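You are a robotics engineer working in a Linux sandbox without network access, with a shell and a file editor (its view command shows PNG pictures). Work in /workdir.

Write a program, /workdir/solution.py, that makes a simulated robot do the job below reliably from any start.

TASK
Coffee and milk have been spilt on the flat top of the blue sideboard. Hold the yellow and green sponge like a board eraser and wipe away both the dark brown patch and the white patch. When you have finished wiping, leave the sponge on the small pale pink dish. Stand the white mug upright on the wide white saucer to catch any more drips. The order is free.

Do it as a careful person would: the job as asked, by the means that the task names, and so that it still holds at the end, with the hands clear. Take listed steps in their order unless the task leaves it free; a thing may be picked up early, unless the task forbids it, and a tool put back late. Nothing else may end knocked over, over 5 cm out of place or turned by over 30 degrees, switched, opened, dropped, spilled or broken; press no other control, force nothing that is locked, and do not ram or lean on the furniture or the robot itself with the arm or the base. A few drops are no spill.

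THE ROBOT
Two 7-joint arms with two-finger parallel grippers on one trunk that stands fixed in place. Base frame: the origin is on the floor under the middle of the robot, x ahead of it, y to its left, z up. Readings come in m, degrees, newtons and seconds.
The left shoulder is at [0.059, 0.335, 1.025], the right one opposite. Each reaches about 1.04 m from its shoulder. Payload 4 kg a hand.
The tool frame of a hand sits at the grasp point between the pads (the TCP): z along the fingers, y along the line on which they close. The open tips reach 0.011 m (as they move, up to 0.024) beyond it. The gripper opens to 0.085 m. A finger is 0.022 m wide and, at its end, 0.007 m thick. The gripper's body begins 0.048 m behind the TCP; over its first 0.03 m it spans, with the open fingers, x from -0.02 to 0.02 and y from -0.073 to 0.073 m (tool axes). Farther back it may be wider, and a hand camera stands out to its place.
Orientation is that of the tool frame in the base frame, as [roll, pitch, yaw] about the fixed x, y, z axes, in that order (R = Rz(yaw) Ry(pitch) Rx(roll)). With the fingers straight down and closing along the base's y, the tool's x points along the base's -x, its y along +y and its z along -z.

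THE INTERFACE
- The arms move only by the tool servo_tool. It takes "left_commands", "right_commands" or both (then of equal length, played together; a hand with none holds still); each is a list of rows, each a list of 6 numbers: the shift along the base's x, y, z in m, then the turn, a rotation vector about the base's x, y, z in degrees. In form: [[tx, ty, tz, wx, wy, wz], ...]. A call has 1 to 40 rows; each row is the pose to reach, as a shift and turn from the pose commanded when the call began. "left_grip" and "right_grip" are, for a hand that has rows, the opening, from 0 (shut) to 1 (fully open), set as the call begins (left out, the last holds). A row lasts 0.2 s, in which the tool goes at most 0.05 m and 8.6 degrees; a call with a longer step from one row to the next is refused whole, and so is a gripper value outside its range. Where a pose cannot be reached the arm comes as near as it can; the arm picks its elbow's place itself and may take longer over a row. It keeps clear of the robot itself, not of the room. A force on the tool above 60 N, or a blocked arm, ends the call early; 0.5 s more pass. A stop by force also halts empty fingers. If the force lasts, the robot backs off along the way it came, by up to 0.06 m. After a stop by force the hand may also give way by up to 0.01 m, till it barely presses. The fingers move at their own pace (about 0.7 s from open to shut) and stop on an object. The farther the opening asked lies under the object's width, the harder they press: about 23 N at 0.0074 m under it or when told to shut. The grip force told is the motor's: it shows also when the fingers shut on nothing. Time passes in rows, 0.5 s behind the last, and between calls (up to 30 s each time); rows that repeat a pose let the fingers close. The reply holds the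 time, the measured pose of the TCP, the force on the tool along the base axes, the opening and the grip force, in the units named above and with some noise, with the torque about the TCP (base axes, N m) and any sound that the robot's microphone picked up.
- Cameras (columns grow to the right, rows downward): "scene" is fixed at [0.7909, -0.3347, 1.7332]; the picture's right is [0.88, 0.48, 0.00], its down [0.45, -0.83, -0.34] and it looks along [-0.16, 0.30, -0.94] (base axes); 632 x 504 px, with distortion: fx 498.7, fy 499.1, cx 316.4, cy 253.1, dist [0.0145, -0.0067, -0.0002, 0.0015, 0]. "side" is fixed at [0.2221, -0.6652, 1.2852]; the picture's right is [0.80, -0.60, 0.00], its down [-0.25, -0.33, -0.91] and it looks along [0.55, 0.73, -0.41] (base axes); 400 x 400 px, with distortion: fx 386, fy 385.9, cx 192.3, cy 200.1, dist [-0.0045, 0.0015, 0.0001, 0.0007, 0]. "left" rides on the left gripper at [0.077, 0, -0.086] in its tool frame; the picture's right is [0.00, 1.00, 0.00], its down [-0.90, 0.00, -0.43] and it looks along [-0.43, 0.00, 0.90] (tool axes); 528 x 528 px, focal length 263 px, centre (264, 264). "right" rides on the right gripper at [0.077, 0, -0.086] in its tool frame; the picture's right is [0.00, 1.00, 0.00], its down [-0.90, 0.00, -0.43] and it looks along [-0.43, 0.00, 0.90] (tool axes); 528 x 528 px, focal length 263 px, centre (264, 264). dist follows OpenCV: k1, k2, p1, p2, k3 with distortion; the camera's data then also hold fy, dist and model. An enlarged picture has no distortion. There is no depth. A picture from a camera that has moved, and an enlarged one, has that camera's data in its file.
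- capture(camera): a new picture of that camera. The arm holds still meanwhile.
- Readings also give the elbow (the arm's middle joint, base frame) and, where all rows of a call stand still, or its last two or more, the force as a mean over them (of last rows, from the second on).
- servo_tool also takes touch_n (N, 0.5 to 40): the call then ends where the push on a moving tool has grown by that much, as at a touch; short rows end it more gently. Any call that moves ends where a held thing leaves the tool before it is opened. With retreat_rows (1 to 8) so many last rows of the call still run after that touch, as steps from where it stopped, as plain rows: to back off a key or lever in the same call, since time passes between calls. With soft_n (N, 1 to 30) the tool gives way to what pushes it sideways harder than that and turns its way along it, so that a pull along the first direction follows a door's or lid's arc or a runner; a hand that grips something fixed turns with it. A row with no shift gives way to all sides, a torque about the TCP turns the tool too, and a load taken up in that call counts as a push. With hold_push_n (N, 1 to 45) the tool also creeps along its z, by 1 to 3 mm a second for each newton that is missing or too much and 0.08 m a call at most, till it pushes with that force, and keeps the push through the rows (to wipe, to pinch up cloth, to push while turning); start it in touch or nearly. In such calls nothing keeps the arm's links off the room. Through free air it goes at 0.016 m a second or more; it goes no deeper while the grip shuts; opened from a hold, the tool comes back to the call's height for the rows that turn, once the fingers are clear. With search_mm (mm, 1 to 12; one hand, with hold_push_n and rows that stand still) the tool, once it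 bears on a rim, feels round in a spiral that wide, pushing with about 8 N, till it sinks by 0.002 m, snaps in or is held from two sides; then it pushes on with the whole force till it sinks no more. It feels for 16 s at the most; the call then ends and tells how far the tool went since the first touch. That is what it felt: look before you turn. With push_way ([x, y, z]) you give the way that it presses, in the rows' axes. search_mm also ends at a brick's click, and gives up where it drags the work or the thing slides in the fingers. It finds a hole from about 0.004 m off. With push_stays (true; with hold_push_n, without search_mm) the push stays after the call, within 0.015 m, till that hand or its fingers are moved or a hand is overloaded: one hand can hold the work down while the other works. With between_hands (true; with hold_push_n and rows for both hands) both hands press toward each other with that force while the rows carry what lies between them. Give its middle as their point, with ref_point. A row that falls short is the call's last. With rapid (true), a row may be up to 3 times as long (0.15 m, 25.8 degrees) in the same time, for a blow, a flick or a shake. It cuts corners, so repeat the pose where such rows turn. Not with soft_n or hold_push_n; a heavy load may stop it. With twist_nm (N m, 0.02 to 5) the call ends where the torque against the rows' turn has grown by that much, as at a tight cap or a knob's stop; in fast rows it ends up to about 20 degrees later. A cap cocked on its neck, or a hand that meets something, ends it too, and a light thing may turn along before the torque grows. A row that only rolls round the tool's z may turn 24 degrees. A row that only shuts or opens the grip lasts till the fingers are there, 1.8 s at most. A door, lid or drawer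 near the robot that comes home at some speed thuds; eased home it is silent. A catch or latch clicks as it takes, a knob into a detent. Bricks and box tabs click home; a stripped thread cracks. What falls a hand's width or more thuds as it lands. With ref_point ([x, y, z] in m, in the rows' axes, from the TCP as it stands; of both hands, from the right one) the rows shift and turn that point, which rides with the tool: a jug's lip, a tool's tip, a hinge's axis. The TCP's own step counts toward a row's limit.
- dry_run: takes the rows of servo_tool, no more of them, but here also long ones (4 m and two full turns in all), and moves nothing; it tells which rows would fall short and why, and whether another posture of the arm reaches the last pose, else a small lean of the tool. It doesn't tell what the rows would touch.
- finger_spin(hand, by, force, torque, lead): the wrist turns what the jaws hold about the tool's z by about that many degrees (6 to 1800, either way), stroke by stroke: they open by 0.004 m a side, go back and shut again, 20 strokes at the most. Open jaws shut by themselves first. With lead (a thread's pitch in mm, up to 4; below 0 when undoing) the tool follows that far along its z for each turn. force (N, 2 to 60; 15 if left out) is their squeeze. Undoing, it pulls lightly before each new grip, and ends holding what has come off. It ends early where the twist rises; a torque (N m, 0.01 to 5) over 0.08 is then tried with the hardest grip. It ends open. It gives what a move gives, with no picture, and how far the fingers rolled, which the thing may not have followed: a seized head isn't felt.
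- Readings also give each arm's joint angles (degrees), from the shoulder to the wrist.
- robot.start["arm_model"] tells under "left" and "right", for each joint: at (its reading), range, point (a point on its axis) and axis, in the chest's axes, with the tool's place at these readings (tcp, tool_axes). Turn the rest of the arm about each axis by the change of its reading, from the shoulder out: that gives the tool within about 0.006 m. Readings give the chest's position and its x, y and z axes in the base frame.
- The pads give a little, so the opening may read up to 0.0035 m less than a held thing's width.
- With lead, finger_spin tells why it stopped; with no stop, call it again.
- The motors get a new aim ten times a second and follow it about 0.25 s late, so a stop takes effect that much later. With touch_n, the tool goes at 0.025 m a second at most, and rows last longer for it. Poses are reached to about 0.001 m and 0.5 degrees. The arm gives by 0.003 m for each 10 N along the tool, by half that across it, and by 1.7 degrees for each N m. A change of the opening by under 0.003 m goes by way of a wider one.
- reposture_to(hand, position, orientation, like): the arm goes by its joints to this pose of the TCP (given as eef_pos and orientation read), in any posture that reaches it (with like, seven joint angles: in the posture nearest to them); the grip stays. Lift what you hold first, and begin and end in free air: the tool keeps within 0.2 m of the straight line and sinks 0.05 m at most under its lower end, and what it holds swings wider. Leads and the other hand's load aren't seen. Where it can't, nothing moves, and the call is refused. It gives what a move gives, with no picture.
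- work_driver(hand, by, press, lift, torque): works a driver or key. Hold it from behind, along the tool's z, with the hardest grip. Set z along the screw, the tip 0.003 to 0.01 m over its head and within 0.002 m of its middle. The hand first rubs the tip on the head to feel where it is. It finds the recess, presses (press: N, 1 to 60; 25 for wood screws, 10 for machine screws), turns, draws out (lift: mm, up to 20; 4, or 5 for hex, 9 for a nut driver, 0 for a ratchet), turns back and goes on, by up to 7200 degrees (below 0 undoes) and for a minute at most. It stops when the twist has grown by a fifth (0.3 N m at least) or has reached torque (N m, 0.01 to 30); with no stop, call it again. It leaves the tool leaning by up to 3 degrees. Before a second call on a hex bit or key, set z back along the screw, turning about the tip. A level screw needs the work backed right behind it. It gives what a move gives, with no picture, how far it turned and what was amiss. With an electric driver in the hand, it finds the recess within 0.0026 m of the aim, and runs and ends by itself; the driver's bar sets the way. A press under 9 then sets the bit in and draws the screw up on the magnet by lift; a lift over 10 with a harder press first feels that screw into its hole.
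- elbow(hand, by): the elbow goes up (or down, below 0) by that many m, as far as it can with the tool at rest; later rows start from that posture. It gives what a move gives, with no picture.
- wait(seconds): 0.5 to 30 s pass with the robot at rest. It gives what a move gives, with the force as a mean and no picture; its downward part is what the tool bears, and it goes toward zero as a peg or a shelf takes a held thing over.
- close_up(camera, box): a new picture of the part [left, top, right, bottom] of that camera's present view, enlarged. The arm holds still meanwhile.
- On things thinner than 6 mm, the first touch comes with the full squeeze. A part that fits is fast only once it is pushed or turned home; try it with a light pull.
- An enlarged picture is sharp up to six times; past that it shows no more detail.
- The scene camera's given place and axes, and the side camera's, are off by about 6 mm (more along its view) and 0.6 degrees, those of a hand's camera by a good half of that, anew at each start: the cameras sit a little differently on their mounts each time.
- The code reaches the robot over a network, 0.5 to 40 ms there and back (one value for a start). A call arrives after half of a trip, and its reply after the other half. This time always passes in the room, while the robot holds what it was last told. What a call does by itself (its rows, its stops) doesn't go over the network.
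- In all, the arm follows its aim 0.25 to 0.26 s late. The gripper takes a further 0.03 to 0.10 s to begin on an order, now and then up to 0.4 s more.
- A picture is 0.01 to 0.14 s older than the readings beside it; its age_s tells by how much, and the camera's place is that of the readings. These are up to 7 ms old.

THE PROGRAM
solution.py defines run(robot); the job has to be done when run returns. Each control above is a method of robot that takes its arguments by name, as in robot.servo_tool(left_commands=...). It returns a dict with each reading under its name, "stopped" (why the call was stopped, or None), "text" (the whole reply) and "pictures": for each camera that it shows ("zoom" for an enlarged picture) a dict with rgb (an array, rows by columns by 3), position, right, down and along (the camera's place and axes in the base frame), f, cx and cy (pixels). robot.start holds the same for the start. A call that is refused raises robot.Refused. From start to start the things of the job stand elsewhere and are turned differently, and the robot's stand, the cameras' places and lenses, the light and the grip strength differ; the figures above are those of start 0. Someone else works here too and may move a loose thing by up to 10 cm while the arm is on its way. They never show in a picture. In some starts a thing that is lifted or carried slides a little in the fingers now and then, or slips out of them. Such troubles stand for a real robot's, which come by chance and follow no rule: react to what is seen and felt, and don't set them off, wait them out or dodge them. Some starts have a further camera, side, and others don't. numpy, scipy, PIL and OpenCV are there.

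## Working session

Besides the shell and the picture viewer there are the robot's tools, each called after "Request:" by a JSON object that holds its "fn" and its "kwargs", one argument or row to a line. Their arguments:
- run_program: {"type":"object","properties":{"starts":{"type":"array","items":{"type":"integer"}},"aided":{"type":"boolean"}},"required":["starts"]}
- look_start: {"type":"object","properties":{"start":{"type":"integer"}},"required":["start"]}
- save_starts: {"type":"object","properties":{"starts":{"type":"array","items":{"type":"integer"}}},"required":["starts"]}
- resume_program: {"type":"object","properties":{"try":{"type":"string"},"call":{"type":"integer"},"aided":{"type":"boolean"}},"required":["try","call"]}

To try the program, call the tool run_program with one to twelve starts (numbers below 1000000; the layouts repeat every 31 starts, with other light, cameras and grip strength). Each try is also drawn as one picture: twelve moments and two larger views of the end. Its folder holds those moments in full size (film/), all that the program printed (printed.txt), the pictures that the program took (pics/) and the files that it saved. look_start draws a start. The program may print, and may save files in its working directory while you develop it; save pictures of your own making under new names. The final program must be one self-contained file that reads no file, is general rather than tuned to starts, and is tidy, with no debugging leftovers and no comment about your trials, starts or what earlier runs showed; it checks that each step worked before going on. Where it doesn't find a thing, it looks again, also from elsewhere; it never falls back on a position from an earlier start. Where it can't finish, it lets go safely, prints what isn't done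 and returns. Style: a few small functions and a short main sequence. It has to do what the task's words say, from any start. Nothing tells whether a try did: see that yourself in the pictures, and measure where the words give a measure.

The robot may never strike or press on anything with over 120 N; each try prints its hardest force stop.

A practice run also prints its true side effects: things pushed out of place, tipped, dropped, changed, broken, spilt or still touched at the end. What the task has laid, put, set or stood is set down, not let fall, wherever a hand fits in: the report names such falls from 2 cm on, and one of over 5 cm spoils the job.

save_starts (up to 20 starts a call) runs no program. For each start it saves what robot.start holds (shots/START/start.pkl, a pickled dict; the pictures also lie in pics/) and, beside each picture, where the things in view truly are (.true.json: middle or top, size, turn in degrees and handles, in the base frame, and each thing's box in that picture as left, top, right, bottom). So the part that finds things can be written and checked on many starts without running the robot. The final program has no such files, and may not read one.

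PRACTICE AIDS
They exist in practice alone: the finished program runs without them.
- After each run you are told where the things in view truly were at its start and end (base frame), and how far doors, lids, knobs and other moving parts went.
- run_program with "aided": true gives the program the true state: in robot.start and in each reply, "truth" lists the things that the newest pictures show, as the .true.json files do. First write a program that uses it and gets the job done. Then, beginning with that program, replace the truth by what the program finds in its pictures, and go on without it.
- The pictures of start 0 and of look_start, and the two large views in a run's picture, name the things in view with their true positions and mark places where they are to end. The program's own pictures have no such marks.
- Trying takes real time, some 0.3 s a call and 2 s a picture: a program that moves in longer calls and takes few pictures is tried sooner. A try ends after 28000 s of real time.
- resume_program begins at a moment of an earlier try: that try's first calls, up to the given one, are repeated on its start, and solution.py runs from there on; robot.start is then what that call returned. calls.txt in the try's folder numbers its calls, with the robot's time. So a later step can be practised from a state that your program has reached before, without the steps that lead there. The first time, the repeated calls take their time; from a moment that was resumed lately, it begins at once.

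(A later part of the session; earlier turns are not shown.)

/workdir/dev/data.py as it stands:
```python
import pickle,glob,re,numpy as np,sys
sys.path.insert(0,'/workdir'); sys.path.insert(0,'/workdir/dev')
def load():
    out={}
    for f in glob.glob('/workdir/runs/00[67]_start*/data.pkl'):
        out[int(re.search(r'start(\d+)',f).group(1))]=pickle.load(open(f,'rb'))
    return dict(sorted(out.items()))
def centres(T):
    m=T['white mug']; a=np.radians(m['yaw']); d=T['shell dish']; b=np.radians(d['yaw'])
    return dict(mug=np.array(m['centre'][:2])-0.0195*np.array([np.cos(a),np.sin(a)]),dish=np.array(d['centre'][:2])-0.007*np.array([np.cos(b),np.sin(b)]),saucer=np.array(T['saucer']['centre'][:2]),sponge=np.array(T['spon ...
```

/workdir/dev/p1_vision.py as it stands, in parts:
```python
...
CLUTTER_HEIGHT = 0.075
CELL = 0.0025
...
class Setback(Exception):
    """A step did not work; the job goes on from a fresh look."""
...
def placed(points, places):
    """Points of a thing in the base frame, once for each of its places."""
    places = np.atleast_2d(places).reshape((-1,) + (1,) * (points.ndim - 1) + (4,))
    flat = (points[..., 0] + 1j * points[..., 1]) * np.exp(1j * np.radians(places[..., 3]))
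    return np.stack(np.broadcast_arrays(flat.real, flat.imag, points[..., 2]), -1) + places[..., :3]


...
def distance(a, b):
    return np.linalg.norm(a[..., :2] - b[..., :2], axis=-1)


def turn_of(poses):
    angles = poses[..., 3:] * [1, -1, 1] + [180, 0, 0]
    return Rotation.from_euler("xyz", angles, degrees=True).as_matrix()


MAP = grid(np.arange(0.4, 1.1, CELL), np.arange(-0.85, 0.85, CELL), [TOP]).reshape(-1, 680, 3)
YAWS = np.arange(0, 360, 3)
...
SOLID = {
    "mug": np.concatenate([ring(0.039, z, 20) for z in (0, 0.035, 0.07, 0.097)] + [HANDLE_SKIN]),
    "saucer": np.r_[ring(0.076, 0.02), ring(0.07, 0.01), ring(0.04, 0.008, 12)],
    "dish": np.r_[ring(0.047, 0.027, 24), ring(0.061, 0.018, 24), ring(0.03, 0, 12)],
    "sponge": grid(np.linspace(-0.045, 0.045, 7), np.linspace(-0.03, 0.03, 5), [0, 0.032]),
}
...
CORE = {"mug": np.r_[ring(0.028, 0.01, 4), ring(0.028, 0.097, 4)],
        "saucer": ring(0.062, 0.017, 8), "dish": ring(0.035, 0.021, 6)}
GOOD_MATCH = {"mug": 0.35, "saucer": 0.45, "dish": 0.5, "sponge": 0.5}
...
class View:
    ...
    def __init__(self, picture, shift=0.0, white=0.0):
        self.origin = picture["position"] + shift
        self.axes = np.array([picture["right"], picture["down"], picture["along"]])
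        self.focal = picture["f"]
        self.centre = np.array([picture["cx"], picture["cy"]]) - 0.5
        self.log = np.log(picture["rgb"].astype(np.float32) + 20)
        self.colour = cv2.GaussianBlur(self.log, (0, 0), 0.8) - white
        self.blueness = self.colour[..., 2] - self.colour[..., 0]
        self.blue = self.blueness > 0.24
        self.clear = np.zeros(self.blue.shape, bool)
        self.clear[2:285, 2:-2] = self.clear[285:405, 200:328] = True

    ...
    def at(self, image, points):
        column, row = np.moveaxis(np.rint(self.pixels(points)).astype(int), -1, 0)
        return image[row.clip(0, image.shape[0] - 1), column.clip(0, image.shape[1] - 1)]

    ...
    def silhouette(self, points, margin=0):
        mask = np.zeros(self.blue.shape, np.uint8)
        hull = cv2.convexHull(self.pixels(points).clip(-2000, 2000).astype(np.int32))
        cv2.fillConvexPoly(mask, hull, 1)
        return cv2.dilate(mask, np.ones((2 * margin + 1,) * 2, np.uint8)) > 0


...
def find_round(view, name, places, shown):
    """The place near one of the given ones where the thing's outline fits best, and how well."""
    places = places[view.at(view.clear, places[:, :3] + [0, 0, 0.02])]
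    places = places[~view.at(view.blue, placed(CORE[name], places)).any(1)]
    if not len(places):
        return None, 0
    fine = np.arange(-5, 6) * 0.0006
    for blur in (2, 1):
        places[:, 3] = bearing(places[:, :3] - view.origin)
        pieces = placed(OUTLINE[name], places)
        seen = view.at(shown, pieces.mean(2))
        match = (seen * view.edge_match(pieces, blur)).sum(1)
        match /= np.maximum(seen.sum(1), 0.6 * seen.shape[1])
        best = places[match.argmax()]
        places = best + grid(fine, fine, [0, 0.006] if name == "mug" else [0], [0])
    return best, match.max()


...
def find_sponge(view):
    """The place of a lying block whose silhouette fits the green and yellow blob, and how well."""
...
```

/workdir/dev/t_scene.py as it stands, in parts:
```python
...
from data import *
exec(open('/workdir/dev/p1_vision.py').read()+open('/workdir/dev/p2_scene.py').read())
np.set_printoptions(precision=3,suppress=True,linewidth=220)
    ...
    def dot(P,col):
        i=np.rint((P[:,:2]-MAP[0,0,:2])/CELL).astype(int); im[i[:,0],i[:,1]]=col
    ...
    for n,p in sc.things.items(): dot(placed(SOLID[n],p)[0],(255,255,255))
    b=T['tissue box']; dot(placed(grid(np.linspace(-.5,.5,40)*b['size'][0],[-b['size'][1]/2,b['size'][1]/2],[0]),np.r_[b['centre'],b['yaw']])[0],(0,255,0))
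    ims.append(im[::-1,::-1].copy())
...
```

```bash
cd /workdir && python3 - <<'EOF'
s=open('dev/p1_vision.py').read()
s=s.replace('''    places = places[~view.at(view.blue, placed(CORE[name], places)).any(1)]
''','''    core = placed(CORE[name], places)
    pink = np.median(view.at(view.pinkness, core), 1) > 0.027
    places = places[~view.at(view.blue, core).any(1) & ~(pink & (name == "mug"))]
''')
s=s.replace('''        self.blue = self.blueness > 0.24
''','''        self.pinkness = self.colour[..., 0] - self.colour[..., 1]
        self.blue = self.blueness > 0.24
''')
open('dev/p1_vision.py','w').write(s)
s=open('dev/t_scene.py').read()
s=s.replace("    b=T['tissue box']; dot(","    b=T.get('tissue box')\n    if b: dot(")
open('dev/t_scene.py','w').write(s)
EOF
python3 dev/t_scene.py
```

```text
0 wall 0.940 {'sponge': 1.0, 'mug': 2.6, 'saucer': 0.9, 'dish': 1.2} yaw 0.0 [([0.67, 0.11], 33), ([0.667, -0.047], 28)] 455 1.1
1 wall 0.945 {'sponge': 0.2, 'mug': 3.3, 'saucer': 0.9, 'dish': 2.1} yaw 1.0 [([0.67, 0.109], 30), ([0.668, -0.05], 24)] 445 1.0
2 wall 0.943 {'sponge': 1.9, 'mug': 2.7, 'saucer': 1.5, 'dish': 1.9} yaw -3.0 [([0.668, 0.108], 33), ([0.666, -0.05], 30)] 472 1.0
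3 wall 0.943 {'sponge': 1.9, 'mug': 3.5, 'saucer': 2.2, 'dish': 2.5} yaw -2.0 [([0.668, 0.061], 28), ([0.667, -0.096], 25)] 451 1.1
4 wall 0.940 {'sponge': 3.4, 'mug': 6.2, 'saucer': 3.1, 'dish': 4.4} yaw 1.0 [([0.669, 0.105], 28), ([0.665, -0.05], 25)] 459 1.0
5 wall 0.943 {'sponge': 4.8, 'mug': 1.5, 'saucer': 1.2, 'dish': 2.5} yaw -2.0 [([0.669, 0.158], 32), ([0.667, 0.001], 27)] 461 1.0
6 wall 0.990 {'sponge': 0.9, 'mug': 4.9, 'saucer': 3.2, 'dish': 2.0} yaw 2.0 [([0.714, 0.107], 30), ([0.715, -0.049], 29)] 455 1.1
7 wall 0.940 {'sponge': 0.7, 'mug': 2.4, 'saucer': 1.0, 'dish': 2.8} yaw 0.0 [([0.67, 0.158], 34), ([0.668, 0.001], 30)] 453 1.1
8 wall 0.943 {'sponge': 4.7, 'mug': 3.2, 'saucer': 2.0, 'dish': 5.3} yaw -2.0 [([0.668, 0.159], 31), ([0.667, 0.001], 27)] 448 1.0
9 wall 0.945 {'sponge': 1.0, 'mug': 1.4, 'saucer': 2.1, 'dish': 1.6} yaw 2.0 [([0.668, 0.157], 28), ([0.669, 0.002], 26)] 455 1.0
10 wall 0.945 {'sponge': 3.7, 'mug': 3.4, 'saucer': 3.9, 'dish': 5.1} yaw 0.0 [([0.672, 0.107], 31), ([0.67, -0.05], 27)] 451 1.1
11 wall 0.998 {'sponge': 2.1, 'mug': 1.5, 'saucer': 4.6, 'dish': 1.7} yaw 2.0 [([0.72, 0.157], 30), ([0.721, 0.001], 27)] 453 1.0
12 wall 0.995 {'sponge': 4.8, 'mug': 1.8, 'saucer': 2.3, 'dish': 1.5} yaw 1.0 [([0.721, 0.112], 31), ([0.719, -0.046], 27)] 460 1.2
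13 wall 1.000 {'sponge': 4.3, 'mug': 0.6, 'saucer': 3.1, 'dish': 6.8} yaw 0.0 [([0.721, 0.108], 32), ([0.72, -0.049], 27)] 446 1.1
14 wall 0.940 {'sponge': 1.2, 'mug': 5.2, 'saucer': 1.8, 'dish': 3.0} yaw -2.0 [([0.667, 0.059], 33), ([0.666, -0.099], 28)] 453 1.0
16 wall 0.945 {'sponge': 0.3, 'mug': 0.5, 'saucer': 0.9, 'dish': 1.8} yaw 0.0 [([0.668, 0.107], 27), ([0.668, -0.048], 24)] 457 1.0
17 wall 0.998 {'sponge': 1.4, 'mug': 2.9, 'saucer': 5.6, 'dish': 4.4} yaw 0.0 [([0.724, 0.06], 31), ([0.722, -0.097], 26)] 453 1.2
18 wall 0.945 {'sponge': 1.0, 'mug': 1.0, 'saucer': 0.9, 'dish': 3.0} yaw -1.0 [([0.67, 0.11], 31), ([0.668, -0.047], 29)] 444 1.0
19 wall 0.945 {'sponge': 1.6, 'mug': 1.4, 'saucer': 0.1, 'dish': 2.7} yaw 1.0 [([0.669, 0.109], 32), ([0.668, -0.046], 28)] 467 1.0
```

View /workdir/m0.png

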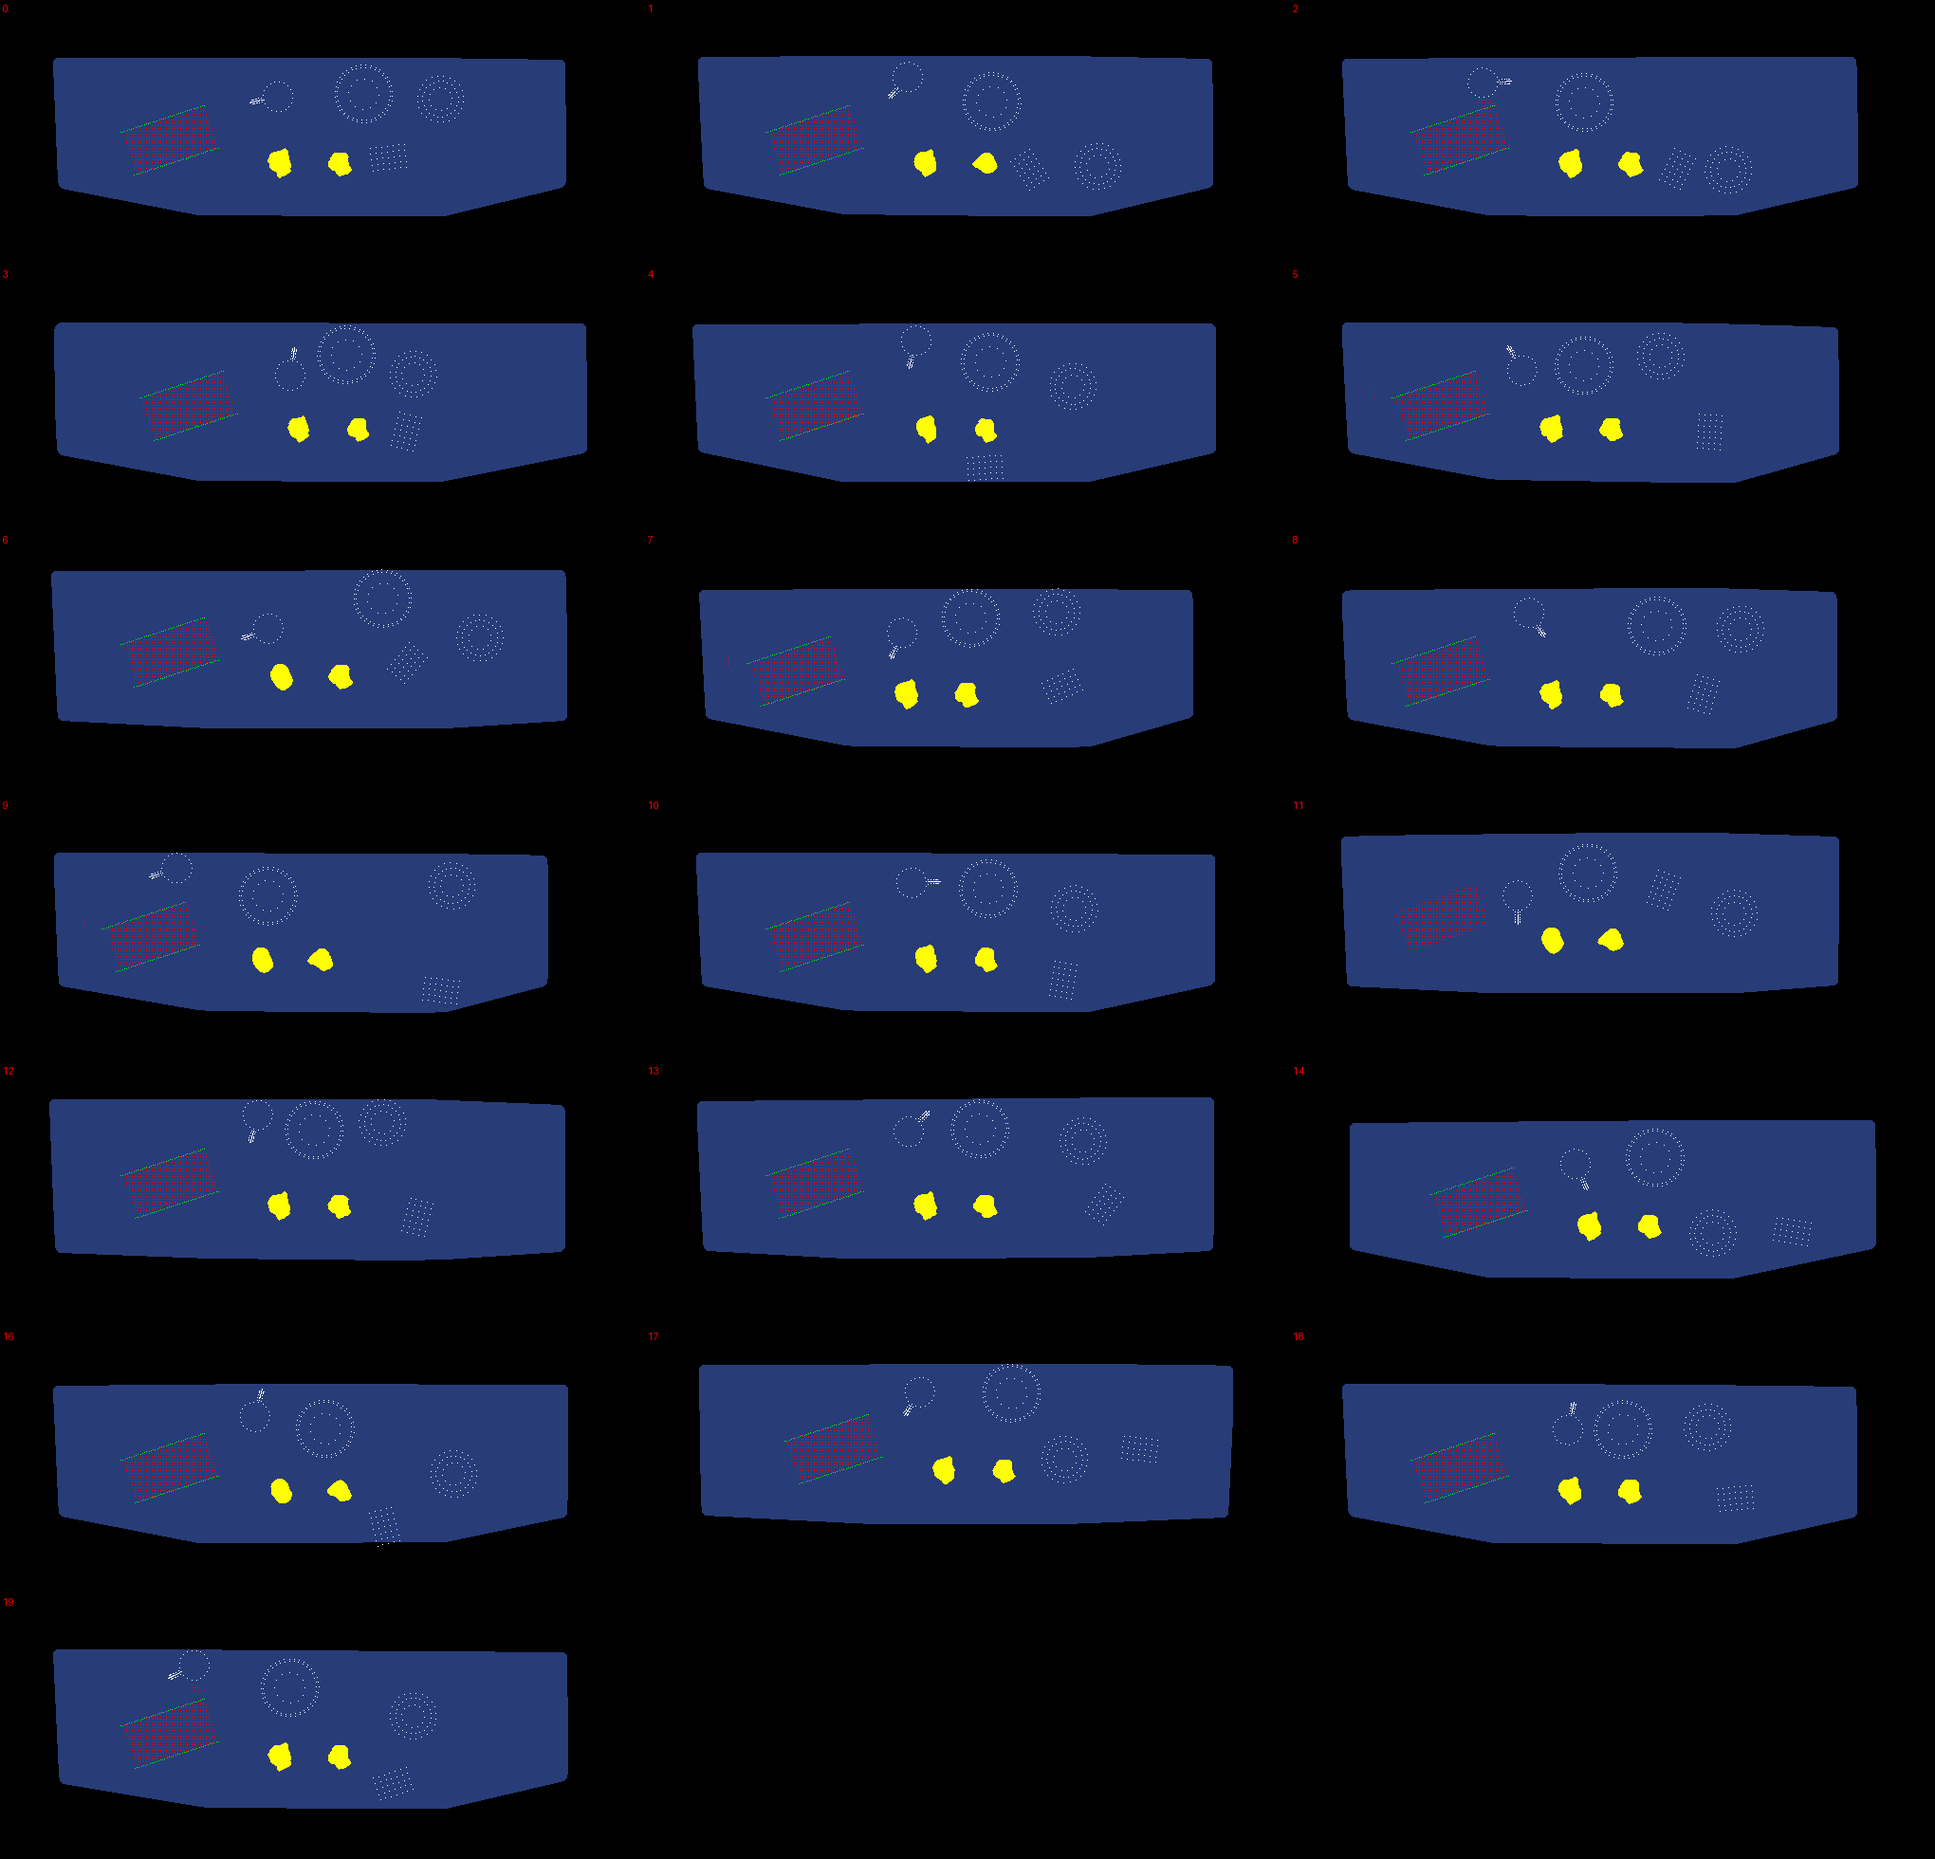

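```bash
cd /workdir && cat > dev/p2_scene.py <<'EOF'


class Scene:
    """What the views show: the top, the wall, the things of the job, patches and clutter."""

    def __init__(self, views):
        self.views, self.things, self.handle_votes = views, {}, 0
        blue = np.any([view.at(view.blue & view.clear, MAP) for view in views], 0)
        top = boxed(ndimage.binary_opening(blue, iterations=3))
        if top.sum() * CELL ** 2 < 0.15:
            raise Setback("the blue top is not in view")
        self.wall = MAP[top][:, 0].max() - 0.005
        self.inset = ndimage.distance_transform_edt(top) * CELL
        for name in ("sponge", "mug", "saucer", "dish"):
            self.locate(name, views)
        self.sort_rest(~blue & (self.inset > 0.015))

    def shown(self, view, names=SOLID, margin=3):
        """The part of the picture that neither the fingers nor the named things cover."""
        covers = [view.silhouette(placed(SOLID[name], place)[0], margin)
                  for name, place in self.things.items() if name in names]
        return view.clear & ~np.any(covers, 0)

    def locate(self, name, views, within=None):
        """Find a thing, anywhere or near its last place; tell whether it was found."""
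        spots = MAP[self.inset > 0]
        if within:
            spots = spots[distance(spots, self.things[name]) < within]
        found = []
        for view in views:
            if name == "sponge":
                place, match = find_sponge(view)
            else:
                shown = self.shown(view, {"mug", "sponge"} - {name}, 2)
                place, match = find_round(view, name, np.c_[spots, np.zeros(len(spots))], shown)
            if match > GOOD_MATCH[name] and distance(spots, place).min() < 0.005:
                found.append((match / np.linalg.norm(place[:3] - view.origin) ** 2, view, place))
        if not found:
            return False
        best = max(found, key=lambda entry: entry[0])[2].copy()
        weights, views, places = zip(*[entry for entry in found if distance(entry[2], best) < 0.02])
        best[:3] = np.average(places, 0, weights)[:3]
        if name == "mug":
            self.handle_votes += sum(map(handle_match, views, places))
            best[3] = YAWS[self.handle_votes.argmax()]
        self.things[name] = best
        return True

    def sort_rest(self, odd):
        """Sort what is neither blue nor a known thing: large is clutter, small is a patch."""
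        shown = [(view, self.shown(view)) for view in self.views]
        odd &= np.any([view.at(mask, MAP) for view, mask in shown], 0)
        lids = MAP + [0, 0, CLUTTER_HEIGHT]
        tall = np.any([view.at(mask & ~view.blue, lids) for view, mask in shown], 0)
        blobs, count = ndimage.label(ndimage.binary_opening(odd, iterations=2))
        self.clutter, self.patches = np.zeros((0, 3)), []
        for blob in (blobs == label + 1 for label in range(count)):
            if blob.sum() * CELL ** 2 < 0.008:
                self.patches.append(MAP[blob])
            else:
                box = boxed(blob & tall)
                rim = lids[box & ~ndimage.binary_erosion(box)][::3]
                self.clutter = np.r_[self.clutter, lids[::8, ::8][box[::8, ::8]], rim, rim - [0, 0, 0.04]]

    def obstacles(self, *but):
        solids = [placed(SOLID[name], place)[0] for name, place in self.things.items() if name not in but]
        return np.concatenate(solids + [self.clutter])
EOF
python3 - <<'EOF'
s=open('/workdir/dev/p1_vision.py').read()
s=s.replace('''def turn_of(poses):''','''def largest(mask):
    blobs, _ = ndimage.label(mask)
    return mask & (blobs == np.bincount(blobs[mask], minlength=1).argmax())


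def boxed(mask):
    """The smallest rectangle round the largest blob, filled."""
    cells = np.argwhere(largest(mask))[:, ::-1].astype(np.int32)
    corners = np.rint(cv2.boxPoints(cv2.minAreaRect(cells))).astype(np.int32)
    return cv2.fillConvexPoly(np.zeros(mask.shape, np.uint8), corners, int(mask.any())) > 0


def turn_of(poses):''')
open('/workdir/dev/p1_vision.py','w').write(s)
EOF
python3 dev/t_scene.py | cut -c1-200; python3 - <<'EOF'
from PIL import Image
im=Image.open('/workdir/m0.png'); im.crop((0,0,2040,1120)).resize((1428,784)).save('/workdir/m1.png')
EOF
```

```text
0 wall 0.940 {'sponge': 1.0, 'mug': 2.6, 'saucer': 0.9, 'dish': 1.2} yaw 0.0 [([0.67, 0.11], 33), ([0.667, -0.047], 28)] 244 1.2
1 wall 0.945 {'sponge': 0.2, 'mug': 3.3, 'saucer': 0.9, 'dish': 2.1} yaw 1.0 [([0.67, 0.109], 30), ([0.668, -0.05], 24)] 240 1.1
2 wall 0.943 {'sponge': 1.9, 'mug': 2.7, 'saucer': 1.5, 'dish': 1.9} yaw -3.0 [([0.668, 0.108], 33), ([0.666, -0.05], 30)] 239 1.0
3 wall 0.943 {'sponge': 1.9, 'mug': 3.5, 'saucer': 2.2, 'dish': 2.5} yaw -2.0 [([0.668, 0.061], 28), ([0.667, -0.096], 25)] 241 1.1
4 wall 0.940 {'sponge': 3.4, 'mug': 6.2, 'saucer': 3.1, 'dish': 4.4} yaw 1.0 [([0.669, 0.105], 28), ([0.665, -0.05], 25)] 246 1.1
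5 wall 0.943 {'sponge': 4.8, 'mug': 1.5, 'saucer': 1.2, 'dish': 2.5} yaw -2.0 [([0.669, 0.158], 32), ([0.667, 0.001], 27)] 244 1.0
6 wall 0.990 {'sponge': 0.9, 'mug': 4.9, 'saucer': 3.2, 'dish': 2.0} yaw 2.0 [([0.714, 0.107], 30), ([0.715, -0.049], 29)] 246 1.2
7 wall 0.940 {'sponge': 0.7, 'mug': 2.4, 'saucer': 1.0, 'dish': 2.8} yaw 0.0 [([0.67, 0.158], 34), ([0.668, 0.001], 30)] 241 1.2
8 wall 0.943 {'sponge': 4.7, 'mug': 3.2, 'saucer': 2.0, 'dish': 5.3} yaw -2.0 [([0.668, 0.159], 31), ([0.667, 0.001], 27)] 241 1.1
9 wall 0.945 {'sponge': 1.0, 'mug': 1.4, 'saucer': 2.1, 'dish': 1.6} yaw 2.0 [([0.668, 0.157], 28), ([0.669, 0.002], 26)] 240 1.0
10 wall 0.948 {'sponge': 3.7, 'mug': 3.4, 'saucer': 3.9, 'dish': 5.1} yaw 0.0 [([0.672, 0.107], 31), ([0.67, -0.05], 27)] 242 1.2
11 wall 0.998 {'sponge': 2.1, 'mug': 1.5, 'saucer': 4.6, 'dish': 1.7} yaw 2.0 [([0.72, 0.157], 30), ([0.721, 0.001], 27)] 244 1.1
12 wall 0.995 {'sponge': 4.8, 'mug': 1.8, 'saucer': 2.3, 'dish': 1.5} yaw 1.0 [([0.721, 0.112], 31), ([0.719, -0.046], 27)] 246 1.3
13 wall 1.003 {'sponge': 4.3, 'mug': 0.6, 'saucer': 3.1, 'dish': 6.8} yaw 0.0 [([0.721, 0.108], 32), ([0.72, -0.049], 27)] 243 1.3
14 wall 0.940 {'sponge': 1.2, 'mug': 5.2, 'saucer': 1.8, 'dish': 3.0} yaw -2.0 [([0.667, 0.059], 33), ([0.666, -0.099], 28)] 243 1.1
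16 wall 0.945 {'sponge': 0.3, 'mug': 0.5, 'saucer': 0.9, 'dish': 1.8} yaw 0.0 [([0.668, 0.107], 27), ([0.668, -0.048], 24)] 243 1.1
17 wall 0.998 {'sponge': 1.4, 'mug': 2.9, 'saucer': 5.6, 'dish': 4.4} yaw 0.0 [([0.724, 0.06], 31), ([0.722, -0.097], 26)] 241 1.3
18 wall 0.948 {'sponge': 1.0, 'mug': 1.0, 'saucer': 0.9, 'dish': 3.0} yaw -1.0 [([0.67, 0.11], 31), ([0.668, -0.047], 29)] 236 1.0
19 wall 0.948 {'sponge': 1.6, 'mug': 1.4, 'saucer': 0.1, 'dish': 2.7} yaw 1.0 [([0.669, 0.109], 32), ([0.668, -0.046], 28)] 244 1.1
```

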